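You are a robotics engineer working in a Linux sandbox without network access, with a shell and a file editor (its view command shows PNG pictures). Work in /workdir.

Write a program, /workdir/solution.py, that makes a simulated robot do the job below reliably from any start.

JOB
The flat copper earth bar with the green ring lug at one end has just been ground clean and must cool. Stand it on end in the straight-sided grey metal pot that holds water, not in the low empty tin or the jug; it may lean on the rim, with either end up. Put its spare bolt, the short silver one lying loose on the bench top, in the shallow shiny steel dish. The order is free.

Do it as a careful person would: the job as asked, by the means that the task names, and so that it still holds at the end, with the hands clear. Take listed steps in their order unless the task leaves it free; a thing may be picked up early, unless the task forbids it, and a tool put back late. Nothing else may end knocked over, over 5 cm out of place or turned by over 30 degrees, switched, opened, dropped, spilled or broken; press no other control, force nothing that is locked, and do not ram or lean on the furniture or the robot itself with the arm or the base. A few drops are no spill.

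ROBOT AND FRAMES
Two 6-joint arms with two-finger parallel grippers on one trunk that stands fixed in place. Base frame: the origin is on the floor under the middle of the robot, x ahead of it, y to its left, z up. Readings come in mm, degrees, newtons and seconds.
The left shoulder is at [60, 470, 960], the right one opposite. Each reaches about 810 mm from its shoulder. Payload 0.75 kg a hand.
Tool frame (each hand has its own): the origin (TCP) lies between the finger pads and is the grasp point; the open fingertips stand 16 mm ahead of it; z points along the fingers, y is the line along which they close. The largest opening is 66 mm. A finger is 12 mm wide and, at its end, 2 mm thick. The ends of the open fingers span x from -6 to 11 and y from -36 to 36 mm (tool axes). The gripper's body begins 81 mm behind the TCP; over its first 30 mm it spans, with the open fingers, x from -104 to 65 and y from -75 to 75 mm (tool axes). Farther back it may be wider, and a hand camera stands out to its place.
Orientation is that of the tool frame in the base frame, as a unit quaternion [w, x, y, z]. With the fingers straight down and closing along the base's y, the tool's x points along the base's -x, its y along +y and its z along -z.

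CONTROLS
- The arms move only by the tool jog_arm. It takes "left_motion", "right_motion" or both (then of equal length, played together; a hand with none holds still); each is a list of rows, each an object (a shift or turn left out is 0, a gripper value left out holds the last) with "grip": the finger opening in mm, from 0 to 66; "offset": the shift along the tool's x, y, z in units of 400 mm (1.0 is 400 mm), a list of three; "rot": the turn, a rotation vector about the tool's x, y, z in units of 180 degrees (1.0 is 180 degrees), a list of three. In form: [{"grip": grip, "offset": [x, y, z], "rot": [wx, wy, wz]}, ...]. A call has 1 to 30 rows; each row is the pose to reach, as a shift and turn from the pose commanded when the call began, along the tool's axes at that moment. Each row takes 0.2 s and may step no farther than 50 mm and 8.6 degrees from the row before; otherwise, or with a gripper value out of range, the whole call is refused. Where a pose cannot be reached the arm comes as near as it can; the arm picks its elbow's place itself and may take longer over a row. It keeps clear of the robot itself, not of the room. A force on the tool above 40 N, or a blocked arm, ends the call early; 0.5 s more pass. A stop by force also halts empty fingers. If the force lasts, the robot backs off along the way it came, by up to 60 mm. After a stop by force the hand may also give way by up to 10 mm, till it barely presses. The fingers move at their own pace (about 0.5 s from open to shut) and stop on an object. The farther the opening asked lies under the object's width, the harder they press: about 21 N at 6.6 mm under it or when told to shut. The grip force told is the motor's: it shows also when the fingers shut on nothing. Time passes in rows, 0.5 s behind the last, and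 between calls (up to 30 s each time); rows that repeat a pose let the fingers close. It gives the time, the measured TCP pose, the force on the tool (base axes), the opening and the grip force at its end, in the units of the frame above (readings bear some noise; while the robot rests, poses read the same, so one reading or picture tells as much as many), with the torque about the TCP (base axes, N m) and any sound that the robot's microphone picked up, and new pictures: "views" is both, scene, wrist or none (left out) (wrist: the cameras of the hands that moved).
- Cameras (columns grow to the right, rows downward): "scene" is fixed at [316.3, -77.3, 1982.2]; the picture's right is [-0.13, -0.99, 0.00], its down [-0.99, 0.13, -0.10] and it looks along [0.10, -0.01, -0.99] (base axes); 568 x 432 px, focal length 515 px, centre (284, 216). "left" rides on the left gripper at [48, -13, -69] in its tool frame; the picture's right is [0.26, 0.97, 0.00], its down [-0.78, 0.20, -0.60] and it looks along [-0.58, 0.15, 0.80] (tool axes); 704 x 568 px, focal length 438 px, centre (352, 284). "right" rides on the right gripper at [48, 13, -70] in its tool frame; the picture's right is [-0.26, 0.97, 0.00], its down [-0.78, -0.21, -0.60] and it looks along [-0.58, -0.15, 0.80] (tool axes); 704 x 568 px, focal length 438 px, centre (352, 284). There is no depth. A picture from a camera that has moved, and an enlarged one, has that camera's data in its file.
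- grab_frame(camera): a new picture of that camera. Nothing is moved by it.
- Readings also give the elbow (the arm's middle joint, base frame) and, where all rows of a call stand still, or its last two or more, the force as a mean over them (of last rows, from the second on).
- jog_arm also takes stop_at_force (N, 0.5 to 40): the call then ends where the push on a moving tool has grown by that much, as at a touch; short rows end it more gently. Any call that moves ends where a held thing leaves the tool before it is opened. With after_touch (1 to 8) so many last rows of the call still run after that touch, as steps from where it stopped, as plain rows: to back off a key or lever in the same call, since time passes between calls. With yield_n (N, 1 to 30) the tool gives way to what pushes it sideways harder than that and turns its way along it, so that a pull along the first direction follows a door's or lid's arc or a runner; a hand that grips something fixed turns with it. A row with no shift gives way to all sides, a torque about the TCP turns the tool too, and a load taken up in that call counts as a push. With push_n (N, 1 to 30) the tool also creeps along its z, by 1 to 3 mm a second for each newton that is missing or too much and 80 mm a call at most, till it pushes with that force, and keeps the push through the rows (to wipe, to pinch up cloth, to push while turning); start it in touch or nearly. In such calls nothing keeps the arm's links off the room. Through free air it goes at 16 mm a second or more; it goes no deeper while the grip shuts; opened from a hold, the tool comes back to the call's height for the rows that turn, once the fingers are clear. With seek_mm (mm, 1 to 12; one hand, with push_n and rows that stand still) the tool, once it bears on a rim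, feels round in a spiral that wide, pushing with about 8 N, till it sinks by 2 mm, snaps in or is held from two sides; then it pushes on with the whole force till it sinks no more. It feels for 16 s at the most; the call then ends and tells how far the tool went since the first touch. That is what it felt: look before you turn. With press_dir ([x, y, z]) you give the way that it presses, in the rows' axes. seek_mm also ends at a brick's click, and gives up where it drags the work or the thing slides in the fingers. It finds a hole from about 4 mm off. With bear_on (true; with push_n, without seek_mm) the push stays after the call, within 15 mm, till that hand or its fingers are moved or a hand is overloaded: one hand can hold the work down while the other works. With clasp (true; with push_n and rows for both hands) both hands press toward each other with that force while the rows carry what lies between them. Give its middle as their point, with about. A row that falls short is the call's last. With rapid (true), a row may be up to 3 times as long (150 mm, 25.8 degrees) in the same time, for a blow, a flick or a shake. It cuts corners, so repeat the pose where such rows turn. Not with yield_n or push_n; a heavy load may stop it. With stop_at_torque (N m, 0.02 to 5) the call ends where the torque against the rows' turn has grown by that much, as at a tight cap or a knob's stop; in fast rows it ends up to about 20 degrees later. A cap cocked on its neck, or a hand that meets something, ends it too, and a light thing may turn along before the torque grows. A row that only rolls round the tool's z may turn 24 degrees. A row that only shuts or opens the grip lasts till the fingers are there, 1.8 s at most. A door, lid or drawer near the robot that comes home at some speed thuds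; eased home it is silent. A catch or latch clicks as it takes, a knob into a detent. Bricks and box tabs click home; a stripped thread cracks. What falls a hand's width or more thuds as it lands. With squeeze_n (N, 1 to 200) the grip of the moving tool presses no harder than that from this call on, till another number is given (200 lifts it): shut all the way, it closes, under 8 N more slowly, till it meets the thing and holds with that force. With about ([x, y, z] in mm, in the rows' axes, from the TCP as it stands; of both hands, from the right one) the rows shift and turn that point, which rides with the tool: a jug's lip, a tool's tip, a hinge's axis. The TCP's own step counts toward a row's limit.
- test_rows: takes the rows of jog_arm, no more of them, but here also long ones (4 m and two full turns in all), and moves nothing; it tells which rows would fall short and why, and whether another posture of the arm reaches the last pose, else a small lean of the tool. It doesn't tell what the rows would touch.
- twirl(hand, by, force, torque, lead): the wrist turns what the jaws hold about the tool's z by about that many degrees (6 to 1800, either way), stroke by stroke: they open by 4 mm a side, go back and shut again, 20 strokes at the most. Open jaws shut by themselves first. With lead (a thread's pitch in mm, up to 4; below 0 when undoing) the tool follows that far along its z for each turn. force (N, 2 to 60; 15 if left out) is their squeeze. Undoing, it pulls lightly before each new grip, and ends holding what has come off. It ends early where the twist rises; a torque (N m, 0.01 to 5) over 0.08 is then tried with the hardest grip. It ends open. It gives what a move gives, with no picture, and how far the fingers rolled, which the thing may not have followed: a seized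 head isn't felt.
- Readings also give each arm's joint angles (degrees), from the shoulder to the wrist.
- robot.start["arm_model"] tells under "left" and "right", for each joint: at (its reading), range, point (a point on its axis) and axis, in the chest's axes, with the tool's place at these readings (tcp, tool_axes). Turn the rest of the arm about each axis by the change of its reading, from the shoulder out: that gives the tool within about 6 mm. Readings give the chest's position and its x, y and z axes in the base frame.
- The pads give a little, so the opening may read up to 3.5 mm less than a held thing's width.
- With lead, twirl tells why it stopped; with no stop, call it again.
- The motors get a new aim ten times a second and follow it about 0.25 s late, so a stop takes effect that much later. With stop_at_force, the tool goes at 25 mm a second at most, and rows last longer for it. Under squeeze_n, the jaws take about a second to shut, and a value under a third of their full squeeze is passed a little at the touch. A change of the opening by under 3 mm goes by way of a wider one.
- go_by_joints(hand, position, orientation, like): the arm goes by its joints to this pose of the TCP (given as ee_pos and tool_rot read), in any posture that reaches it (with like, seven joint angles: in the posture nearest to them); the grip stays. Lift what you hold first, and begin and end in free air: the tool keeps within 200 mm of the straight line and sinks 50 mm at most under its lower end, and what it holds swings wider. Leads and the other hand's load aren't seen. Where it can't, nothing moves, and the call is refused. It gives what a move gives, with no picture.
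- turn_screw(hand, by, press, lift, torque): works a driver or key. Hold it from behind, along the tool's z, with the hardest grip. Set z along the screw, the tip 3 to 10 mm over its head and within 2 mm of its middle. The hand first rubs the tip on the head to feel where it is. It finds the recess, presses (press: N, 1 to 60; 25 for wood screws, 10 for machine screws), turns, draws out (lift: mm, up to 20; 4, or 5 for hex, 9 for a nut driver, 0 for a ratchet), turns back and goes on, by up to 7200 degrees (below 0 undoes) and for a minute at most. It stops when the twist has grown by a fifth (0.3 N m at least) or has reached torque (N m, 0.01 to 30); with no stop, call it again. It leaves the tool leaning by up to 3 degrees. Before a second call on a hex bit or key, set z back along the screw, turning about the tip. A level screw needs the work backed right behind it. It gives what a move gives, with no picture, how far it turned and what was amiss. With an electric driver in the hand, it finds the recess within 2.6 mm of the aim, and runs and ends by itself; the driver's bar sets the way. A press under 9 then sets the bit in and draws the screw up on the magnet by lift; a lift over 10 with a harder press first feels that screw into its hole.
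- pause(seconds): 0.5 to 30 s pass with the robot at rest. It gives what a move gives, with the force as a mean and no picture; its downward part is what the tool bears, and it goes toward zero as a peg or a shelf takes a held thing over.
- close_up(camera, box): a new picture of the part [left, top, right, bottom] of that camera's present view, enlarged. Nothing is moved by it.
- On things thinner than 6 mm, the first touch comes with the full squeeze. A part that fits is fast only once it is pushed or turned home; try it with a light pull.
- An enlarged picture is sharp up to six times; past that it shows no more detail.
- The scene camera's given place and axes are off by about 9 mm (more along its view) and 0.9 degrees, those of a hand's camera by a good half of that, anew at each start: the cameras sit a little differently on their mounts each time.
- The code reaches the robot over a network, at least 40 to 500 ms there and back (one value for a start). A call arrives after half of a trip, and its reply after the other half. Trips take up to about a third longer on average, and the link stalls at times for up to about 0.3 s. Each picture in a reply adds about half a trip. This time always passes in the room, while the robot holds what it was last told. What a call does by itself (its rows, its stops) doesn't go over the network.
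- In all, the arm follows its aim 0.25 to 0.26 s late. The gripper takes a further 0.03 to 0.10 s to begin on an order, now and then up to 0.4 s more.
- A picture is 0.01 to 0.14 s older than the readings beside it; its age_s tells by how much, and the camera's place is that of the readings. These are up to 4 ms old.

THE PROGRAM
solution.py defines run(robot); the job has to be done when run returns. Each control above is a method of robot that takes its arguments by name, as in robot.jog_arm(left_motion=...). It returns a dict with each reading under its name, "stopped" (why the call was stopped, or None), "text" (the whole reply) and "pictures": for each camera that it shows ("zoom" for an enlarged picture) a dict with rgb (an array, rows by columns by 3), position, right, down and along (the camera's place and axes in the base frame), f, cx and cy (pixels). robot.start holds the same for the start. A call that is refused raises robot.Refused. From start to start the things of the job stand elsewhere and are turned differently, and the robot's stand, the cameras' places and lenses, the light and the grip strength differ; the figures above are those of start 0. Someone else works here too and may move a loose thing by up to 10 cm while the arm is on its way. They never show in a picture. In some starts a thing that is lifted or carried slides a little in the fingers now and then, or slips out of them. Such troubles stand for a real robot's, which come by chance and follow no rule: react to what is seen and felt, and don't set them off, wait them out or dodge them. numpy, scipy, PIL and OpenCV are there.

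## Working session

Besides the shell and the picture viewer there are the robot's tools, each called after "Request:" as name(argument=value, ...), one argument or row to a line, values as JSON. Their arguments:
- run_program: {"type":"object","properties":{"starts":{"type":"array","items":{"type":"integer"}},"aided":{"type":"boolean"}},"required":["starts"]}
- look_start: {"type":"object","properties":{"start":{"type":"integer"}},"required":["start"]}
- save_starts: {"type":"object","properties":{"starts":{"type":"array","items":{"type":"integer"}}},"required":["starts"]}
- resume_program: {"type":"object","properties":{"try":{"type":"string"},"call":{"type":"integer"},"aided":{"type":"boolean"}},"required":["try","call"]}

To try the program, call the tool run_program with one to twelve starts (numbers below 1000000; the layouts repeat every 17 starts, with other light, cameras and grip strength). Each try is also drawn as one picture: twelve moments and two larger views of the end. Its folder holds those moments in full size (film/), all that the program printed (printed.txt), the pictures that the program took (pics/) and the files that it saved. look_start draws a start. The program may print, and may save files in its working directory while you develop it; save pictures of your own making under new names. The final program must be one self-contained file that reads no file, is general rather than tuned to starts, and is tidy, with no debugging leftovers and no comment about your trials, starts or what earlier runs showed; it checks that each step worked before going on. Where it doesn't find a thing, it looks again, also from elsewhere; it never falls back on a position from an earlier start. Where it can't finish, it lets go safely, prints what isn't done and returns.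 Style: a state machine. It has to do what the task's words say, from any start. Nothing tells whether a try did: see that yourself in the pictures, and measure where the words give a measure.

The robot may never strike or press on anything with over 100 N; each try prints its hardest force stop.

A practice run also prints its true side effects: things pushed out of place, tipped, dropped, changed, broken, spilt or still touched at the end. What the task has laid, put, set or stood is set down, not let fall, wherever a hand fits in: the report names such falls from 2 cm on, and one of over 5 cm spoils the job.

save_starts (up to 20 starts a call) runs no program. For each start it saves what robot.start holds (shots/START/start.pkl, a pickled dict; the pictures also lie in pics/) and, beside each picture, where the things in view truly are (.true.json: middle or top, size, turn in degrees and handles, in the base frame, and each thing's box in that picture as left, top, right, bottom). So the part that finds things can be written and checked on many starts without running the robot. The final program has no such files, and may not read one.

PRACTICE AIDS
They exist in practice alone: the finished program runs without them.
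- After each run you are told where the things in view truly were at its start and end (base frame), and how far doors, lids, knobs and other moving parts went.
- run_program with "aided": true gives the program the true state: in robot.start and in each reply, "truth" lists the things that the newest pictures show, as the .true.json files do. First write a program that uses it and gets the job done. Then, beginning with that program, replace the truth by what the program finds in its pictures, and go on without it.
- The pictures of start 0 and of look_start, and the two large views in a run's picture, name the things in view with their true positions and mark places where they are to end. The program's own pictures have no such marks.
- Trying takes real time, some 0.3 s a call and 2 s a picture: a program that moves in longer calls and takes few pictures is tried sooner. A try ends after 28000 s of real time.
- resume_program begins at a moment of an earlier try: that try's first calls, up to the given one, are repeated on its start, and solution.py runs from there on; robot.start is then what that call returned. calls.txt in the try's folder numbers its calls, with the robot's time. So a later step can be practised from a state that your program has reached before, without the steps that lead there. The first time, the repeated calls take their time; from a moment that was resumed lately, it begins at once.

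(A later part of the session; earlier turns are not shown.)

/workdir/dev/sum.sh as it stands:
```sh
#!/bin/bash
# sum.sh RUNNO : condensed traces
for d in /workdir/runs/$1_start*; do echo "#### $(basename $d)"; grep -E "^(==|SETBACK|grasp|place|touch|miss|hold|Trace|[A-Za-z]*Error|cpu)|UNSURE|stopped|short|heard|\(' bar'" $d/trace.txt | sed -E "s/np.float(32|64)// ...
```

```bash
/workdir/dev/sum.sh 011
```

```text
#### 011_start26
== survey
pick_bolt;grasp [ 0. 10.] 105.88 81.72;miss [-2.7 -1.9 -2.1];touch 3.51
place_bolt;place [ 0. 10.];look UNSURE [ 4.5 -25.8 5.1] [1.2 2.9 1.5] (36, 15) pose [443.4 -55.2 936. ];touch 0.2
survey
pick_bar;grasp [ 0. 10.] 107.7 78.27;miss [0.6 0. 0.1];touch 3.64;<62 [903.0, 1057.0]), ('bolt', [431.0, -43.0, 882.0], -135.0, 1, [873.0, 890.0]>;hold 17.82 [30.5 8.8 -0. ] -2.56 5842
turn_bar;<106 [978.0, 1144.0]), ('bolt', [431.0, -43.0, 882.0], -135.0, 1, [873.0, 890.0]>;hold 18.02 [32.1 9.3 -0.1] -0.3 8113
place_bar;<106 [978.0, 1144.0]), ('bolt', [431.0, -43.0, 882.0], -135.0, 1, [873.0, 890.0]>;hold 18.05 [32. 9.4 -0.1] -0.26 8438;place [-130. 20.];<110 [992.0, 1155.0]), ('bolt', [431.0, -43.0, 882.0], -135.0, 1, [873.0, 890.0]>;hold 18.11 [31.5 9.2 0.2] -0.13 8868;<110 [936.0, 1099.0]), ('bolt', [431.0, -43.0, 882.0], -135.0, 1, [873.0, 890.0]>;hold 18.21 [31.9 9.2 0.3] -0.13 8562;<110 [888.0, 1050.0]), ('bolt', [431.0, -43.0, 882.0], -135.0, 1, [873.0, 890.0]>;hold 18.66 [32.2 9. -0.1] 0.22 7780;touch -1.42;miss [ 0.9 -2.9 -1.6];<113 [864.0, 1024.0]), ('bolt', [431.0, -43.0, 882.0], -135.0, 1, [873.0, 890.0]>;<130 [863.0, 998.0]), ('bolt', [431.0, -43.0, 882.0], -135.0, 1, [873.0, 890.0]>
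survey;<130 [863.0, 998.0]), ('bolt', [431.0, -43.0, 882.0], -135.0, 1, [873.0, 890.0]>;<130 [863.0, 998.0]), ('bolt', [431.0, -43.0, 882.0], -135.0, 1, [873.0, 890.0]>;<130 [863.0, 998.0]), ('bolt', [431.0, -43.0, 882.0], -135.0, 1, [873.0, 890.0]>;cpu 66.71;
#### 011_start28
== survey
pick_bolt;grasp [180. 10.] 88.64 54.5;miss [-0.1 -0. -1.4];touch 2.86
place_bolt;place [ 0. 10.];look UNSURE [ 3.8 -11.6 4.8] [-1. -1.6 -1.7] (86, 32) pose [ 375.8 -230. 934.4];touch 0.11
survey
pick_bar;grasp [180. -10.] 51.18 63.05;miss [ 0.2 -1. 0.7];touch 3.79;<65 [892.0, 1049.0]), ('bolt', [367.0, -219.0, 882.0], 38.0, 1, [873.0, 890.0]>;hold -13.8 [27.2 -5.1 0.7] 0.77 29886
turn_bar;<42 [993.0, 1112.0]), ('bolt', [367.0, -219.0, 882.0], 38.0, 1, [873.0, 890.0]>;hold -13.51 [28.3 -3. 1.7] 0.74 25245;<68 [957.0, 1118.0]), ('bolt', [367.0, -219.0, 882.0], 38.0, 1, [873.0, 890.0]>;hold 13.06 [27.9 -3.5 1.7] 0.99 14223
place_bar;<68 [957.0, 1118.0]), ('bolt', [367.0, -219.0, 882.0], 38.0, 1, [873.0, 890.0]>;hold 13.22 [28.1 -3.7 1.7] 0.9 14189;place [-140. 20.];<70 [987.0, 1149.0]), ('bolt', [367.0, -219.0, 882.0], 38.0, 1, [873.0, 890.0]>;hold 13.17 [27.9 -3.3 1.8] 0.99 13977;<71 [923.0, 1087.0]), ('bolt', [367.0, -219.0, 882.0], 38.0, 1, [873.0, 890.0]>;hold 13.46 [28. -3.6 1.6] 1.36 13268;<70 [887.0, 1050.0]), ('bolt', [367.0, -219.0, 882.0], 38.0, 1, [873.0, 890.0]>;hold 13.2 [27.8 -3.4 1.9] 1.21 12284;touch -1.45;miss [ 2.1 2.7 -1.6];<68 [863.0, 1025.0]), ('bolt', [367.0, -219.0, 882.0], 38.0, 1, [873.0, 890.0]>;<49 [864.0, 997.0]), ('bolt', [367.0, -219.0, 882.0], 38.0, 1, [873.0, 890.0]>
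survey;<49 [863.0, 997.0]), ('bolt', [367.0, -219.0, 882.0], 38.0, 1, [873.0, 890.0]>;<49 [863.0, 997.0]), ('bolt', [367.0, -219.0, 882.0], 38.0, 1, [873.0, 890.0]>;<49 [863.0, 997.0]), ('bolt', [367.0, -219.0, 882.0], 38.0, 1, [873.0, 890.0]>;cpu 63.05;
#### 011_start32
== survey
pick_bolt;grasp [ 0. 10.] 126.96 88.53;miss [ 0.9 -1.4 0.3];touch 0.16
place_bolt;place [ 0. 10.];touch -0.56;look UNSURE [ 7.2 5.4 -11.6] [-3.8 1.2 0.9] (59, 24) pose [ 503. -158.2 974.2]
survey
pick_bar;grasp [ 0. 10.] 38.71 91.54;miss [-0.5 -0.5 -0.2];touch 2.3;<66 [894.0, 1052.0]), ('bolt', [488.0, -177.0, 882.0], -142.0, 1, [873.0, 890.0]>;hold 14.49 [29.4 8.8 1.2] 0.11 9062
turn_bar;<108 [959.0, 1124.0]), ('bolt', [488.0, -177.0, 882.0], -142.0, 1, [873.0, 890.0]>;hold 14.31 [30.3 8.2 1.5] 0.09 9448
place_bar;<108 [959.0, 1124.0]), ('bolt', [488.0, -177.0, 882.0], -142.0, 1, [873.0, 890.0]>;hold 14.34 [30.3 8.2 1.4] -0.02 9449;place [-160. 24.];<112 [987.0, 1148.0]), ('bolt', [488.0, -177.0, 882.0], -142.0, 1, [873.0, 890.0]>;hold 14.36 [30.4 8.3 1.7] -0.03 9441;<112 [925.0, 1086.0]), ('bolt', [488.0, -177.0, 882.0], -142.0, 1, [873.0, 890.0]>;hold 14.46 [30.7 8.1 2. ] 0.02 9179;<113 [893.0, 1052.0]), ('bolt', [488.0, -177.0, 882.0], -142.0, 1, [873.0, 890.0]>;hold 14.03 [30.3 8.2 1.8] 0.01 8934;touch -17.04;miss [ 0.9 3.4 -17.3];<125 [864.0, 1008.0]), ('bolt', [488.0, -177.0, 882.0], -142.0, 1, [873.0, 890.0]>;<130 [864.0, 997.0]), ('bolt', [488.0, -177.0, 882.0], -142.0, 1, [873.0, 890.0]>
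survey;<130 [864.0, 997.0]), ('bolt', [488.0, -177.0, 882.0], -142.0, 1, [873.0, 890.0]>;<130 [864.0, 997.0]), ('bolt', [488.0, -177.0, 882.0], -142.0, 1, [873.0, 890.0]>;<130 [864.0, 997.0]), ('bolt', [488.0, -177.0, 882.0], -142.0, 1, [873.0, 890.0]>;cpu 62.73;
```

```bash
cd /workdir; ls; ls runs | tail -5; wc -l src/*; cat src/a_geom.py src/b_view.py
```

```text
dev
pics
runs
shots
solution.py
src
start0
009_start2
010_start2
011_start26
011_start28
011_start32
   84 src/a_geom.py
  261 src/b_view.py
  135 src/c_find.py
   59 src/d_held.py
  218 src/e_hand.py
  220 src/f_job.py
   35 src/z_dev.py
 1012 total
"""Stand the copper earth bar in the quench pot and put its spare bolt in the steel dish.

The fixed camera's picture of the bench is the map. Each picture of a hand camera is matched to the
wood grain of that map, which tells where the fingers truly are. Lengths are in mm, angles in radians.
"""
from collections import namedtuple
from copy import copy
from functools import partial
from itertools import product

import cv2
import numpy as np
from scipy.ndimage import map_coordinates
from scipy.optimize import least_squares, minimize
from scipy.signal import fftconvolve
from scipy.spatial.transform import Rotation

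Pose = namedtuple("Pose", "p R")
Thing = namedtuple("Thing", "centre yaw score")
Vessel = namedtuple("Vessel", "radius height floor circles")

BENCH_Z = 860.0
WORK_AREA = (np.array([270.0, -600.0]), np.array([720.0, 600.0]))
POT = Vessel(47.5, 100, 4, circles=((45.3, 99, 1.0), (43, 62, 0.3)))
DISH = Vessel(75, 42, 6, circles=((73.5, 40, 1.0), (62, 14, 1.0)))
BAR_LENGTH, BAR_WIDTH, RING_RADIUS = 172.0, 18.0, 12.5
BOLT_LENGTH, BOLT_WIDTH = 55.0, 10.0

UP = np.array([0.0, 0.0, 1.0])
FINGERS_DOWN = np.diag([-1.0, 1.0, -1.0])
DEG = np.pi / 180


# ---------------------------------------------------------------- geometry

def rotation(vector):
    return Rotation.from_rotvec(vector).as_matrix()


def rotation_vector(matrix):
    return Rotation.from_matrix(matrix).as_rotvec()


def wrap(angle):
    return (angle + np.pi) % (2 * np.pi) - np.pi


def along(yaw):
    return np.array([np.cos(yaw), np.sin(yaw), 0.0])


def azimuth(vector):
    return np.arctan2(vector[1], vector[0])


def apart(a, b):
    """Level distance between two points."""
    return np.hypot(a[0] - b[0], a[1] - b[1])


def raised(pose, height):
    return Pose(pose.p + height * UP, pose.R)


def tool_axes(heading, tilt):
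    """Tool with its -x side toward the heading and its fingers tilted from straight down toward it."""
    return rotation(heading * UP) @ rotation([0, -tilt, 0]) @ FINGERS_DOWN


def placed(shape, x, y, yaw):
    """Points of a flat shape, turned by yaw and moved to (x, y)."""
    c, s = np.cos(yaw), np.sin(yaw)
    return np.stack([x + c * shape[..., 0] - s * shape[..., 1], y + s * shape[..., 0] + c * shape[..., 1]], -1)


def climb(score, start, steps):
    """The nearest peak of a score, and its height."""
    start, steps = np.asarray(start, float), np.asarray(steps, float)
    simplex = np.vstack([np.zeros(len(start)), np.eye(len(start))])
    best = minimize(lambda d: -score(start + d * steps), simplex[0], method="Nelder-Mead",
                    options={"initial_simplex": simplex, "xatol": 0.03, "fatol": 1e-4})
    return start + best.x * steps, -best.fun


# ---------------------------------------------------------------- pictures

def blur(image, sigma):
    if sigma < 6:
        return cv2.GaussianBlur(image, (0, 0), sigma)
    size = image.shape[1::-1]
    small = cv2.resize(image, [max(int(3 * s / sigma), 2) for s in size], interpolation=cv2.INTER_AREA)
    return cv2.resize(cv2.GaussianBlur(small, (0, 0), 3), size)


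def disc(radius):
    return cv2.getStructuringElement(cv2.MORPH_ELLIPSE, (2 * int(radius) + 1,) * 2)


def sample(image, pixels):
    return map_coordinates(image, [pixels[..., 1], pixels[..., 0]], order=1, mode="nearest")


class Grid:
    """A level raster over a part of the bench."""

    def __init__(self, low, high, step):
        self.low, self.step = np.array(low[:2], float), step
        self.shape = tuple(np.ceil((np.array(high[:2]) - self.low) / step).astype(int)[::-1])

    def points(self, z):
        rows, cols = np.indices(self.shape)
        return np.dstack([self.low[0] + cols * self.step, self.low[1] + rows * self.step, np.full(self.shape, z)])

    def to_xy(self, pixels):
        return self.low + np.asarray(pixels, float) * self.step

    def to_pixels(self, xy):
        return (np.asarray(xy, float)[..., :2] - self.low) / self.step

    def offsets(self, radius):
        """The x and y offsets of the cells of a filter kernel."""
        n = int(radius / self.step) + 1
        return np.mgrid[-n:n + 1, -n:n + 1][::-1] * self.step

    def peaks(self, score, spacing, most):
        score = score.astype(np.float32)
        rows, cols = np.nonzero((score >= cv2.dilate(score, disc(spacing / self.step))) & (score > 0))
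        order = np.argsort(-score[rows, cols])[:most]
        return [(self.to_xy([cols[i], rows[i]]), float(score[rows[i], cols[i]])) for i in order]


class View:
    """A picture with the place of its camera."""

    def __init__(self, picture):
        self.rgb = np.ascontiguousarray(picture["rgb"][..., :3])
        self.size = np.array(self.rgb.shape[1::-1])
        self.f = float(picture["f"])
        self.centre = np.array([picture["cx"], picture["cy"]], float) - 0.5
        u, _, vt = np.linalg.svd(np.column_stack([picture["right"], picture["down"], picture["along"]]))
        self.p, self.R = np.array(picture["position"], float), u @ vt
        red = blur(self.rgb[..., 0], 1.0)
        dark = cv2.morphologyEx((red < 0.42 * np.percentile(red, 85)).astype(np.uint8), cv2.MORPH_OPEN, disc(5))
        self.lit = 1.0 - cv2.dilate(dark, disc(4)).astype(np.float32)
        self.clear = np.ones_like(self.lit)

    def moved(self, p, R):
        other = copy(self)
        other.p, other.R = p, R
        return other

    def hide(self, corners):
        """Leave out what a convex body with these corners covers."""
        hull = cv2.convexHull(np.clip(self.project(corners), -1e4, 1e4).round().astype(np.int32))
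        covered = cv2.fillConvexPoly(np.zeros(self.lit.shape, np.uint8), hull, 1)
        self.clear = self.clear * (1 - cv2.dilate(covered, disc(4)))
        self.lit = self.lit * self.clear

    def project(self, points):
        local = (np.asarray(points, float) - self.p) @ self.R
        return self.centre + self.f * local[..., :2] / np.maximum(local[..., 2:], 1e-3)

    def on_level(self, pixels, z):
        flat = (np.asarray(pixels, float) - self.centre) / self.f
        rays = np.concatenate([flat, np.ones_like(flat[..., :1])], -1) @ self.R.T
        return self.p + rays * (z - self.p[2]) / np.minimum(rays[..., 2:], -1e-3)

    def flatten(self, grid, z):
        """The logarithms of the colours as they lie on level z, where they are seen, and where well lit."""
        points = grid.points(z)
        pixels = self.project(points).astype(np.float32)
        seen, lit = (cv2.remap(mask, pixels, None, cv2.INTER_LINEAR) > 0.9 for mask in (self.clear, self.lit))
        shrink = grid.step * self.f / np.linalg.norm(points[seen].mean(0) - self.p) if seen.any() else 1
        image = blur(self.rgb, 0.4 * shrink) if shrink > 1.2 else self.rgb
        rgb = cv2.remap(image, pixels, None, cv2.INTER_LINEAR, borderMode=cv2.BORDER_REPLICATE)
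        return np.log(rgb.astype(np.float32) + 10), seen, lit


def tints(logs):
    """Red over green, and green over blue."""
    return np.dstack([logs[..., 0] - logs[..., 1], logs[..., 1] - logs[..., 2]])


def wood_tint(tint):
    """The commonest of the warm tints in a list."""
    if len(tint) < 10:
        return np.zeros(2, np.float32)
    warmth = tint.sum(1)
    low, high = np.percentile(warmth, [55, 85])
    wood = np.median(tint[(warmth >= low) & (warmth <= high)], 0)
    for _ in range(3):
        wood = np.average(tint, 0, np.exp(-((tint - wood) ** 2).sum(1) / 0.05 ** 2) + 1e-9)
    return wood.astype(np.float32)


class Top:
    """A view laid flat on one level, its colours told as differences from the wood around."""

    def __init__(self, view, grid, z):
        self.grid = grid
        logs, self.seen, self.lit = view.flatten(grid, z)
        tint, light = tints(logs), logs.mean(2)
        tint -= wood_tint(tint[::3, ::3][self.lit[::3, ::3]])
        weight = (np.maximum(np.exp(-(tint ** 2).sum(2) / 0.08 ** 2) - 0.15, 0) * self.lit).astype(np.float32)
        share = blur(weight, 35 / grid.step)
        tint -= blur(tint * weight[..., None], 35 / grid.step) / (share[..., None] + 0.03)
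        self.red, self.yellow = tint[..., 0] * self.seen, tint[..., 1] * self.seen
        self.bright = (light - blur(light * weight, 35 / grid.step) / (share + 1e-6)) * (share > 0.01)
        self.steel = np.clip(np.minimum(-1.3 * self.red, -self.yellow) / 0.09, 0, 1)

    def at(self, image, xy):
        return sample(image, self.grid.to_pixels(xy))

    def mean(self, image, where):
        return cv2.filter2D(image.astype(np.float32), -1, (where / where.sum()).astype(np.float32))

    def ring_mean(self, image, inner, outer):
        radius = np.hypot(*self.grid.offsets(outer))
        return self.mean(image, (radius >= inner) & (radius <= outer))


# ---------------------------------------------------------------- matching a hand's picture to the map

def grain(view, grid, coarse):
    """The wood's pattern on the bench top, freed of light and shade, and where it is valid."""
    logs, _, lit = view.flatten(grid, BENCH_Z)
    valid = lit.astype(np.float32)

    def smooth(image, mm):
        return cv2.GaussianBlur(image * valid, (0, 0), mm / grid.step) / (
            cv2.GaussianBlur(valid, (0, 0), mm / grid.step) + 1e-4)

    level = logs.mean(2)
    band = (smooth(level, grid.step) - smooth(level, coarse)) * valid
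    return np.tanh(band / np.sqrt(smooth(band * band, 1.5 * coarse) + 1e-4) / 1.5), valid


def match_patches(seen, seen_valid, known, known_valid, half, reach):
    """Pairs of cells (seen column, row, known column, row) around which two patterns agree."""
    def vertex(before, best, after):
        return 0.5 * (after - before) / max(2 * best - before - after, 1e-6)

    known = cv2.copyMakeBorder(known, reach, reach, reach, reach, cv2.BORDER_CONSTANT)
    stride = max(int(np.sqrt(seen_valid.sum() / 300)), int(0.4 * half))
    pairs = []
    for r, c in product(*(range(half, n - half, stride) for n in seen.shape)):
        box = np.s_[r - half:r + half + 1, c - half:c + half + 1]
        if seen_valid[box].mean() < 0.75 or known_valid[box].mean() < 0.3:
            continue
        area = known[r - half:r + half + 2 * reach + 1, c - half:c + half + 2 * reach + 1]
        score = cv2.matchTemplate(area, seen[box], cv2.TM_CCOEFF_NORMED)
        _, best, _, (x, y) = cv2.minMaxLoc(score)
        if best > 0.4 and 0 < x < 2 * reach and 0 < y < 2 * reach:
            pairs.append([c, r, c + x - reach + vertex(*score[y, x - 1:x + 2]),
                          r + y - reach + vertex(*score[y - 1:y + 2, x])])
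    return np.array(pairs).reshape(-1, 4)


def footprint(view):
    """Corners of the part of the bench top that the view shows clearly and from near by."""
    rows, cols = np.nonzero(view.lit[::8, ::8])
    points = view.on_level(np.c_[cols, rows] * 8, BENCH_Z)[:, :2]
    height = view.p[2] - BENCH_Z
    points = points[np.linalg.norm(points - view.p[:2], axis=1) < min(2.5 * height + 40, height + 170)]
    return (points.min(0), points.max(0)) if len(points) > 100 else None


def register(guess, bench_map, doubt):
    """The view with its camera moved to where its wood grain fits the map, or None if it fits nowhere."""
    scale = np.clip((guess.p[2] - BENCH_Z) / 200, 0.5, 1.3)
    stages = scale * np.array([[2.5, 14, 32, doubt, 6], [1.5, 9, 24, 12, 2.5], [1.0, 6, 18, 5, 1.0]])
    view, change = guess, np.zeros(6)

    def shifted(x):
        return guess.moved(guess.p + x[:3], rotation(x[3:]) @ guess.R)

    for step, coarse, half, reach, tolerance in stages:
        box = footprint(view)
        if box is None:
            return None
        grid = Grid(box[0] - reach, box[1] + reach, step)
        known, known_valid = np.zeros((2, *grid.shape), np.float32)
        for part in bench_map:
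            pattern, valid = grain(part, grid, coarse)
            known, known_valid = np.where(valid > 0, pattern, known), np.maximum(known_valid, valid)
        pairs = match_patches(*grain(view, grid, coarse), known, known_valid, int(half / step), int(reach / step))
        if len(pairs) < 15:
            return None
        here, there = grid.to_xy(pairs[:, :2]), grid.to_xy(pairs[:, 2:])
        pixels = view.project(np.c_[here, np.full(len(here), BENCH_Z)])
        good = cv2.estimateAffinePartial2D(here, there, ransacReprojThreshold=1.5 * tolerance + 1)[1].ravel() > 0

        def misses(x):
            return shifted(x).on_level(pixels, BENCH_Z)[:, :2] - there

        for _ in range(3):
            change = least_squares(lambda x: np.r_[misses(x)[good].ravel() * 2 / tolerance, x[:3] / 20, x[3:] / 0.06],
                                   change, loss="cauchy", x_scale=[1] * 3 + [0.005] * 3).x
            good = np.linalg.norm(misses(change), axis=1) < 1.5 * tolerance
        if good.sum() < 15:
            return None
        view = shifted(change)
    register.info = (len(good), int(good.sum()))  #DEV
    return view if good.mean() > 0.55 else None


def finger_corners(side, opening, length):
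    """Corners of the last part of a finger, in the tool frame."""
    return np.array([[x, side * (opening / 2 + y), 16 - back] for back in (0, length)
                     for x in (9 + 0.2 * back, -0.7 - 0.35 * back) for y in (0.1 * back - 0.5, 1.8 + 0.44 * back)])


def finger_outline(opening):
    """Short pieces of the fingers' outline as the hand camera sees it, in the tool frame."""
    pieces = []
    for side in (-1, 1):
        corners = finger_corners(side, opening, 27)
        for edge, count in (([5, 1], 14), ([0, 2], 8), ([2, 6], 14)):
            a, b = corners[edge][::-side]
            t = np.linspace(0.1, 0.9, count)[:, None]
            pieces.append(np.stack([a + t * (b - a), a + (t + 0.01) * (b - a)], 1))
    return np.concatenate(pieces)


def fit_mount(view, opening):
    """How far a camera (given in the tool frame) sits off its stated place, and how well the fingers fit."""
    outline = finger_outline(opening)
    red = view.rgb[..., 0].astype(np.float32) + 10

    def contrast(shifts, image, gap):
        pixels = view.project(outline[None] - np.atleast_2d(shifts)[:, None, None])
        ahead = pixels[:, :, 1] - pixels[:, :, 0]
        normal = ahead[..., ::-1] * [1, -1] / np.linalg.norm(ahead, axis=-1, keepdims=True)
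        outer, inner = (sample(image, pixels[:, :, 0] + g * normal) for g in (gap, -gap))
        return (np.clip(outer - inner, -0.5, 1.0) - np.clip(inner - 4.6, 0, 1)).mean(1)

    steps = np.arange(-15, 15.1, 1.5)
    shifts = np.array(list(product(steps, steps, np.arange(-15, 19, 3.0))))
    soft, sharp = np.log(blur(red, 2)), blur(red, 0.8) / 100 + 3.5
    shift = shifts[contrast(shifts, soft, 5).argmax()]
    shift, _ = climb(lambda x: contrast(x, soft, 2.5)[0], shift, [1, 1, 1])
    shift, _ = climb(lambda x: contrast(x, sharp, 1.0)[0], shift, [1, 1, 1])
    return shift, contrast(shift, blur(np.log(red), 1), 3)[0]
```

```bash
cd /workdir; cat src/c_find.py src/d_held.py
```

```text
# ---------------------------------------------------------------- finding the things

def ranked(things):
    return sorted(things, key=lambda thing: -thing.score)


def circle_score(view, grid, radius, z):
    """For each centre, how well the edges on level z follow a circle of that radius (1 at the most)."""
    logs, seen, _ = view.flatten(grid, z)
    layers = blur(np.dstack([logs.mean(2), 1.5 * (logs[..., 0] - logs[..., 2])]), 0.8)
    gy, gx = np.gradient(layers, grid.step, axis=(0, 1))
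    field = ((gx + 1j * gy) ** 2).sum(2) / ((gx ** 2 + gy ** 2).sum(2) + 0.03 ** 2) * seen
    dx, dy = grid.offsets(radius + 5)
    weight = np.exp(-0.5 * ((np.hypot(dx, dy) - radius) / max(1.5, grid.step)) ** 2)
    weight /= weight.sum()
    shown = np.maximum(fftconvolve(seen, weight, "same"), 0.55)
    return fftconvolve(field, weight * np.exp(-2j * np.arctan2(dy, dx)), "same").real / shown


def find_vessel(vessel, view, low, high, step):
    """Round steel vessels whose rim, and water line or floor, have the right sizes and heights."""
    grid = Grid(low - vessel.radius, high + vessel.radius, step)
    top = Top(view, grid, BENCH_Z + vessel.height)
    score = np.average([circle_score(view, grid, r, BENCH_Z + z) for r, z, _ in vessel.circles], 0,
                       [weight for _, _, weight in vessel.circles])
    score *= 1 - 0.5 * top.ring_mean(np.maximum(1 - 1.5 * top.steel, 0) * top.seen, 0, 0.85 * vessel.radius)
    return [Thing(np.r_[xy, BENCH_Z], 0.0, s) for xy, s in grid.peaks(score, 20, 3)]


def outline(*sides):
    """Points and outward normals along straight sides, each given as (from, to, normal, points)."""
    points = np.concatenate([np.linspace(a, b, n) for a, b, _, n in sides])
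    return points, np.concatenate([np.tile(normal, (n, 1)) for _, _, normal, n in sides]).astype(float)


BOLT_OUTLINE = outline(((-25, 5), (18, 5), (0, 1), 15), ((-25, -5), (18, -5), (0, -1), 15),
                       ((-27.5, -2), (-27.5, 2), (-1, 0), 2), ((27.5, -6), (27.5, 6), (1, 0), 4),
                       ((23, 8.5), (26, 8.5), (0, 1), 2), ((23, -8.5), (26, -8.5), (0, -1), 2))
BAR_OUTLINE = outline(((-84, 9), (58, 9), (0, 1), 25), ((-84, -9), (58, -9), (0, -1), 25),
                      ((-86, -6), (-86, 6), (-1, 0), 6), ((86, -3), (86, 3), (1, 0), 3),
                      ((71, 12.5), (76, 12.5), (0, 1), 3), ((71, -12.5), (76, -12.5), (0, -1), 3))


def fit_bolt(top, place):
    """The bolt's outline moved from a rough place (x, y, yaw toward the head) onto the edges of the steel."""
    points, normals = BOLT_OUTLINE

    def contrast(x):
        inner, outer = (top.at(top.steel, placed(points + gap * normals, *x)) for gap in (-2.5, 2.5))
        return (inner - outer).mean()

    place, score = climb(contrast, place, [1.5, 1.5, 0.06])
    return Thing(np.r_[place[:2], BENCH_Z], place[2], score)


def find_bolt(view, low, high, step):
    """Short steel rods with a head and with bare wood round them."""
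    top = Top(view, Grid(low - 45, high + 45, step), BENCH_Z + 8)
    not_wood = np.clip((np.hypot(top.red, top.yellow) - 0.03) / 0.09, 0, 1)
    offsets = np.dstack(top.grid.offsets(41))
    yaws, scores = np.arange(0, 180, 12) * DEG, []
    for yaw in yaws:
        u, v = np.abs(placed(offsets, 0, 0, -yaw)).transpose(2, 0, 1)
        body = ((u < 26) & (v < 4.5)) * (1 + (u > 16))
        around = ((u < 28) & (v > 10) & (v < 16)) + 2 * ((u > 32) & (u < 41) & (v < 6))
        scores.append(top.mean(top.steel, body) - 1.1 * top.mean(not_wood, around))
    scores, found = np.array(scores), []
    for xy, alone in top.grid.peaks(scores.max(0), 20, 4):
        col, row = top.grid.to_pixels(xy).round().astype(int)
        yaw = yaws[scores[:, row, col].argmax()]
        bolt = ranked(fit_bolt(top, np.r_[xy, yaw + turn]) for turn in (0, np.pi))[0]
        found.append(bolt._replace(score=(2 * bolt.score + alone) / 3))
    return ranked(found)


def fit_bar(top, place):
    """The bar's outline moved from a rough place (x, y, yaw toward the ring) onto the edges near it."""
    points, normals = BAR_OUTLINE
    lit = top.lit.astype(np.float32)

    def contrast(x, gap):
        inner, outer = (placed(points + g * normals, *x) for g in (-gap, gap))
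        steps = [weight * (top.at(layer, inner) - top.at(layer, outer))
                 for layer, weight in ((top.red, 1), (top.yellow, 0.7), (top.bright, 0.3))]
        shown = top.at(lit, inner) * top.at(lit, outer)
        return (np.tanh(np.linalg.norm(steps, axis=0) / 0.15) * shown), shown

    for gap in (3, max(1.5, 0.8 * top.grid.step)):
        place, _ = climb(lambda x: contrast(x, gap)[0].mean(), place, [1.5, 1.5, 0.015])
    edges, shown = contrast(place, 2.5)
    return Thing(np.r_[place[:2], BENCH_Z], place[2], edges.sum() / max(shown.sum(), 0.3 * len(shown)))


def find_bar(view, low, high, step):
    """Green rings with a copper strip running from them."""
    top = Top(view, Grid(low - 100, high + 100, step), BENCH_Z + 4)
    green = np.clip(np.minimum(top.yellow, 0) - top.red, -0.1, 0.5) * top.lit
    ringness = top.ring_mean(green, 6, 12) - top.ring_mean(np.maximum(green, 0), 15, 21)
    copper = 0.3 * np.minimum(np.abs(top.red), 0.2) + 0.7 * np.clip(top.red, 0, 0.2)
    strip = np.dstack(np.meshgrid(np.arange(-156, -14, 4.0), [-15, -5, 0, 5, 15]))
    yaws, found = np.arange(0, 360, 1.0) * DEG, []
    for ring, score in top.grid.peaks(ringness, 15, 4):
        values = top.at(copper, placed(strip, *ring, yaws[:, None, None]))
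        contrast = (values[:, 1:4].mean(1) - values[:, [0, 4]].max(1)).mean(1)
        best = contrast.argmax()
        if score > 0.08 and contrast[best] > 0.015:
            middle = ring - (BAR_LENGTH / 2 - RING_RADIUS) * along(yaws[best])[:2]
            bar = fit_bar(top, np.r_[middle, yaws[best]])
            found.append(bar._replace(score=bar.score * min(score / 0.16, 1)))
    return ranked(found)


Finder = namedtuple("Finder", "search least")
FINDERS = {"pot": Finder(partial(find_vessel, POT), 0.4), "dish": Finder(partial(find_vessel, DISH), 0.33),
           "bar": Finder(find_bar, 0.45), "bolt": Finder(find_bolt, 0.68)}


def find_near(name, view, centre, radius, step=0.8):
    """The named thing, if the view shows it within the radius of that place."""
    search, least = FINDERS[name]
    found = [thing for thing in search(view, centre[:2] - radius, centre[:2] + radius, step)
             if apart(thing.centre, centre) < radius]
    note("find", name, [(t.centre[:2].round(), round(np.degrees(t.yaw)), round(float(t.score), 2)) for t in found[:2]])  #DEV
    return found[0] if found and found[0].score >= least else None


def trace_again(name, view, thing):
    """The lying thing as a view from close by shows it, if it is still where it was."""
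    fit, height, least = (fit_bolt, 8, 0.5) if name == "bolt" else (fit_bar, 4, 0.5)
    found = fit(Top(view, Grid(thing.centre - 110, thing.centre + 110, 0.7), BENCH_Z + height),
                np.r_[thing.centre[:2], thing.yaw])
    note("again", found.centre - thing.centre, np.degrees(found.yaw - thing.yaw), found.score)  #DEV
    return found if found.score > least and apart(found.centre, thing.centre) < 10 else None


# ---------------------------------------------------------------- the bar in the hand and in the pot

BAR_INSET = 35.0
STRIP_CORNERS = np.array(list(product((-2, 2), (-BAR_WIDTH / 2, BAR_WIDTH / 2), (0, BAR_LENGTH - 22))))
RING_CORNERS = np.array([[x, RING_RADIUS * np.sin(a), BAR_LENGTH - RING_RADIUS * (1 + np.cos(a))]
                         for x in (-2, 2) for a in np.arange(0, 360, 30) * DEG])


class Hold(namedtuple("Hold", "bend stub x y skew")):
    """The bar in the tool frame: it passes the fingertips at (x, y), bent from z toward -x, `stub` from its end."""

    def points(self, on_bar):
        """Points given as (along the bar's thickness, along its width, from its plain end)."""
        c, s = np.cos(self.bend), np.sin(self.bend)
        axes = np.array([[c, 0, s], [0, 1, 0], [-s, self.skew, c]])
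        return (np.asarray(on_bar) - [0, 0, self.stub]) @ axes + [self.x, self.y, 14]

    @property
    def foot(self):
        return self.points([0, 0, BAR_LENGTH])


def bar_colours(view):
    """How much each pixel looks like copper, and like the green of the ring (each from 0 to 1)."""
    tint = tints(np.log(blur(view.rgb, 1.0).astype(np.float32) + 10))
    red, yellow = np.moveaxis(tint - wood_tint(tint[::5, ::5][view.lit[::5, ::5] > 0]), -1, 0)
    copper = np.clip((red - 0.7 * np.maximum(yellow, 0) - 0.02) / 0.08, 0, 1)
    green = np.clip((1.2 * np.minimum(yellow, 0) - red - 0.04) / 0.1, 0, 1)
    return copper, green


def sum_under(view, image, corners):
    """The sum of an image over the pixels that a convex body covers."""
    hull = cv2.convexHull(np.clip(view.project(corners), -2000, 2000).astype(np.float32))[:, 0]
    low = np.clip(hull.min(0), 0, view.size - 1).astype(int)
    high = np.clip(hull.max(0) + 2, low + 1, view.size).astype(int)
    part = image[low[1]:high[1], low[0]:high[0]]
    mask = cv2.fillConvexPoly(np.zeros(part.shape, np.uint8), (16 * (hull - low)).astype(np.int32), 255, cv2.LINE_AA, 4)
    return float(np.einsum("ij,ij", part, mask.astype(np.float32))) / 255


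def find_hold(view):
    """How the bar lies in the fingers, from a hand camera's view in the tool frame; None if it is not there."""
    copper, green = bar_colours(view)
    strip = np.maximum(copper, 0.5 * green) * 1.6 - 0.6 * (view.rgb.min(2) < 235)
    strip, ring = np.minimum(strip, 1).astype(np.float32), 6 * green - 0.1
    usual, spread = np.array([0, BAR_INSET, 5, 0, 0]), np.array([np.inf, 15, 4, 2, 2 * DEG])

    def score(x):
        hold = Hold(*x)
        return (sum_under(view, strip, hold.points(STRIP_CORNERS)) + sum_under(view, ring, hold.points(RING_CORNERS))
                - 40 * (((x - usual) / spread) ** 2).sum())

    starts = sorted(map(np.array, product(np.arange(-40, 70, 2.5) * DEG, range(10, 50, 6), (1, 5, 9), [0], [0])), key=score)
    x, value = max((climb(score, x, [2 * DEG, 3, 1.5, 1, DEG]) for x in starts[-6:]), key=lambda pair: pair[1])
    note("hold", np.degrees(x[0]), x[1:4], np.degrees(x[4]), round(value))  #DEV
    return Hold(*x) if value > 500 else None
```

```bash
cd /workdir; cat src/e_hand.py
```

```text
# ---------------------------------------------------------------- one arm

GRIP_WIDTHS = {"bolt": (5, 21), "bar": (13.5, 22)}


class Setback(Exception):
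    """A step did not work; the bench has to be looked over again."""


class Hand:
    """One arm. Poses are true ones, in the map; `shift` and `twist` hold the readings' error."""

    WRIST, UPPER_ARM, FOREARM = 200.0, 305.8, 300.0

    def __init__(self, robot, side):
        self.robot, self.side = robot, side
        self.shoulder = np.add(robot.start["arm_model"][side]["point"][1], robot.start["chest position"])
        self.shift, self.twist = np.zeros(3), np.eye(3)
        self.mounts = []
        self.holding = None
        self.take(robot.start)
        self.order = self.read

    def take(self, reply):
        w, x, y, z = reply[self.side + "_tool_rot"]
        self.read = Pose(np.array(reply[self.side + "_ee_pos"], float), Rotation.from_quat([x, y, z, w]).as_matrix())
        self.opening = reply[self.side + "_grip_width"]
        self.reply = reply

    @property
    def pose(self):
        return Pose(self.read.p + self.shift, self.twist @ self.read.R)

    def as_read(self, pose):
        return Pose(pose.p - self.shift, self.twist.T @ pose.R)

    def outward(self, point):
        return azimuth(point - self.shoulder)

    def room(self, pose):
        """About how many mm the arm is from its nearest limit or singular posture at this pose."""
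        wrist = pose.p - self.shift - self.WRIST * pose.R[:, 2] - self.shoulder
        reach = np.linalg.norm(wrist)
        cosine = (reach ** 2 + self.FOREARM ** 2 - self.UPPER_ARM ** 2) / (2 * reach * self.FOREARM)
        rise = np.arcsin(wrist[2] / reach) - np.arccos(min(cosine, 1))
        x, y, z = (np.cos(rise) * along(azimuth(wrist)) + np.sin(rise) * UP) @ pose.R
        pitch, spin = np.arccos(z) / DEG, abs(np.arctan2(y, -x)) / DEG
        return min(598 - reach, 4 * (123 - pitch), 3 * (pitch - 15), 3 * (168 - spin))

    def within_reach(self, pose):
        """The pose, drawn toward the shoulder as far as the arm needs."""
        inward = -along(self.outward(pose.p))
        options = [Pose(pose.p + d * inward, pose.R) for d in range(0, 200, 10)]
        return max(options, key=lambda option: min(self.room(option), 10))

    def path(self, a, b, step, turn):
        """Poses on the straight way from a to b that turn the way round which the wrist allows."""
        def split(pose):
            _, _, z, w = Rotation.from_matrix(pose.R @ FINGERS_DOWN).as_quat()
            radial = self.outward(pose.p - self.WRIST * pose.R[:, 2])
            heading = radial + wrap(2 * np.arctan2(z, w) - radial)
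            return np.r_[pose.p, heading, rotation_vector(rotation(-heading * UP) @ pose.R @ FINGERS_DOWN)]

        start, change = split(a), split(b) - split(a)
        count = int(max(np.linalg.norm(change[:3]) / step, (abs(change[3]) + np.linalg.norm(change[4:])) / turn)) + 1
        return [Pose(x[:3], rotation(x[3] * UP) @ rotation(x[4:]) @ FINGERS_DOWN)
                for x in start + change * np.linspace(0, 1, count + 1)[1:, None]]

    def play(self, poses, grip=None, **options):
        """Command these poses (as the arm reads them), one a row."""
        for first in range(0, len(poses), 30):
            part = poses[first:first + 30]
            rows = [{"offset": (self.order.R.T @ (pose.p - self.order.p) / 400).tolist(),
                     "rot": (rotation_vector(self.order.R.T @ pose.R) / np.pi).tolist()} for pose in part]
            if grip is not None:
                rows[0]["grip"] = float(grip)
            self.take(self.robot.jog_arm(**{self.side + "_motion": rows}, **options))
            fell_short = np.linalg.norm(self.read.p - part[-1].p) > 30 or "short" in self.reply["text"]
            self.order = self.read if self.reply["stopped"] or fell_short else part[-1]
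            trace(self)  #DEV
            if self.holding:
                self.check_hold()
            if self.reply["stopped"]:
                raise Setback(f"the {self.side} arm was stopped: {self.reply['stopped']}")

    def move(self, target, step=35, turn=7.5 * DEG, **options):
        self.play(self.path(self.order, self.as_read(target), step, turn), **options)

    def nudge(self, target, step=12, **options):
        """Move by just what is missing to the target, so that the joints' lag is made up for."""
        goal = self.as_read(target)
        self.play(self.path(self.order, Pose(self.order.p + goal.p - self.read.p, goal.R @ self.read.R.T @ self.order.R),
                            step, 4 * DEG), **options)

    def rise(self, height, step=20, **options):
        self.move(self.within_reach(raised(self.pose, height)), step, **options)

    def squeeze(self, force=200, rows=3):
        self.play([self.order] * rows, 0, squeeze_n=force)

    def let_go(self, opening):
        self.holding = None
        self.play([self.order] * 4, opening, squeeze_n=200)

    def lower_to_touch(self, gap, doubt):
        """Go down in small steps till the hand stops following; the touch is `gap` below, give or take `doubt`."""
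        heights = [self.read.p[2]]
        for _ in range(40):
            self.play([raised(self.order, -2)] * 2)
            heights.append(self.read.p[2])
            left = gap - (heights[0] - heights[-1])
            idle_steps = sum(height - heights[-1] < 1.2 for height in heights[:-1])
            if idle_steps >= (3 if left < doubt else 9) or left < -2 * doubt:
                break
        self.play([raised(self.order, 2)])
        note("touch", left)  #DEV
        return left

    def camera(self):
        """A new picture, with the camera's place in the tool frame and the fingers left out."""
        self.play([self.order], views="wrist")
        view = View(self.reply["pictures"][self.side])
        view = view.moved(self.read.R.T @ (view.p - self.read.p), self.read.R.T @ view.R)
        if not self.holding and len(self.mounts) < 4:
            self.mounts.append(fit_mount(view, self.opening))
            note("mount", self.mounts[-1])  #DEV
        best = max(fit for _, fit in self.mounts)
        view.p = view.p + np.median([shift for shift, fit in self.mounts if fit >= min(best, 0.7 * best)], 0)
        for side in (-1, 1):
            view.hide(finger_corners(side, self.opening, 65))
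        return view

    def look(self, bench_map, doubt=30, local=None):
        """A picture placed in the map; where it fits the map, it also corrects the hand's pose."""
        local = local or self.camera()
        guess = local.moved(self.pose.p + self.pose.R @ local.p, self.pose.R @ local.R)
        view = register(guess, bench_map, doubt) or register(guess, bench_map, 90) or guess
        R = view.R @ local.R.T
        shift, twist = view.p - R @ local.p - self.read.p, R @ self.read.R.T
        if abs(shift[2]) < 35 and np.linalg.norm(rotation_vector(twist)) < 16 * DEG:
            self.shift, self.twist = shift, twist
        else:
            view = guess
        note("look", "UNSURE" if view is guess else "", self.shift, np.degrees(rotation_vector(self.twist)), getattr(register, "info", None), "pose", self.pose.p)  #DEV
        keep("view", (view, local, self.pose))  #DEV
        return view

    def check_hold(self):
        """Make sure that the fingers are still kept apart by what they hold."""
        low, high = GRIP_WIDTHS[self.holding]
        if not low < self.opening < high:
            name, self.holding = self.holding, None
            raise Setback(f"the {name} is not in the fingers")

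    def park(self):
        """Stand beside the work, out of the fixed camera's way; what is held stays over the bench."""
        side = np.sign(self.shoulder[1])
        target = Pose(np.array([430, 450 * side, 1100] if self.holding else [280, 490 * side, 1160.0]), tool_axes(0, 0))
        if np.linalg.norm(self.order.p - target.p) > 30:
            self.play(self.path(self.order, target, 40, 7.5 * DEG), None if self.holding else 66)


# ---------------------------------------------------------------- choosing poses

def hand_hull(opening):
    """Points on the outside of the fingers, the gripper's body and its camera, in the tool frame."""
    points = []
    for back in np.linspace(0, 97, 7):
        half = opening / 2 + 2 + 0.42 * back
        points += product((-1 - min(0.35 * back, 30), 9 + min(0.2 * back, 20)), (-half, 0, half), [16 - back])
    points += product(np.linspace(-104, 65, 8), np.linspace(-75, 75, 7), (-81, -111))
    points += product((45, 70), (-35, 0, 35), [-60])
    return np.array(points)


def clearance(pose, opening, vessels):
    """Least distance from the hand to these vessels, each given with its centre."""
    points = pose.p + hand_hull(opening) @ pose.R.T
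    gaps = [np.hypot(np.maximum(np.hypot(*(points - centre)[:, :2].T) - vessel.radius, 0),
                     np.maximum(points[:, 2] - BENCH_Z - vessel.height, 0)).min() for vessel, centre in vessels]
    return min(gaps, default=np.inf)


def shortfall(value, wanted):
    return max(wanted - value, 0) ** 2 / wanted


def tips_at(point, axes):
    """The pose with these axes whose lowest fingertip edge is at the point."""
    x = 4.2 + np.clip(-axes[2, 0] / (8 * DEG), -1, 1) * 4.8
    return Pose(point - axes @ [x, 0, 16], axes)


Grasp = namedtuple("Grasp", "turn tilt")


def choose_grasp(hand, spot, yaw, opening, vessels, dislike):
    """The turn from the thing's yaw, and the tilt, with which to pinch it at the spot."""
    def cost(grasp):
        pose = tips_at(spot, tool_axes(yaw + grasp.turn, grasp.tilt))
        room = min(hand.room(pose), hand.room(raised(pose, 40)))
        return (dislike(grasp) + 200 * abs(np.sin(grasp.turn)) + shortfall(room, 40)
                + 5 * shortfall(clearance(pose, opening, vessels), 30))

    turns = np.add.outer([0, 180], [0, -15, 15]).ravel() * DEG
    return min((Grasp(*pair) for pair in product(turns, np.arange(-20, 31, 10) * DEG)), key=cost)


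def standing(hold, pot_centre, heading, lean, height):
    """The hand's pose with the bar's foot so high over the pot's floor and its top leaning toward the heading.

    Down on the floor the bar all but touches the rim; higher up its foot is over the middle of the pot.
    """
    axes = tool_axes(heading, -lean - hold.bend)
    toward_rim = np.interp(height, (0, 60), (35 - (POT.height - POT.floor) * np.tan(lean), -3))
    return Pose(pot_centre + toward_rim * along(heading) + (POT.floor + height) * UP - axes @ hold.foot, axes)
```

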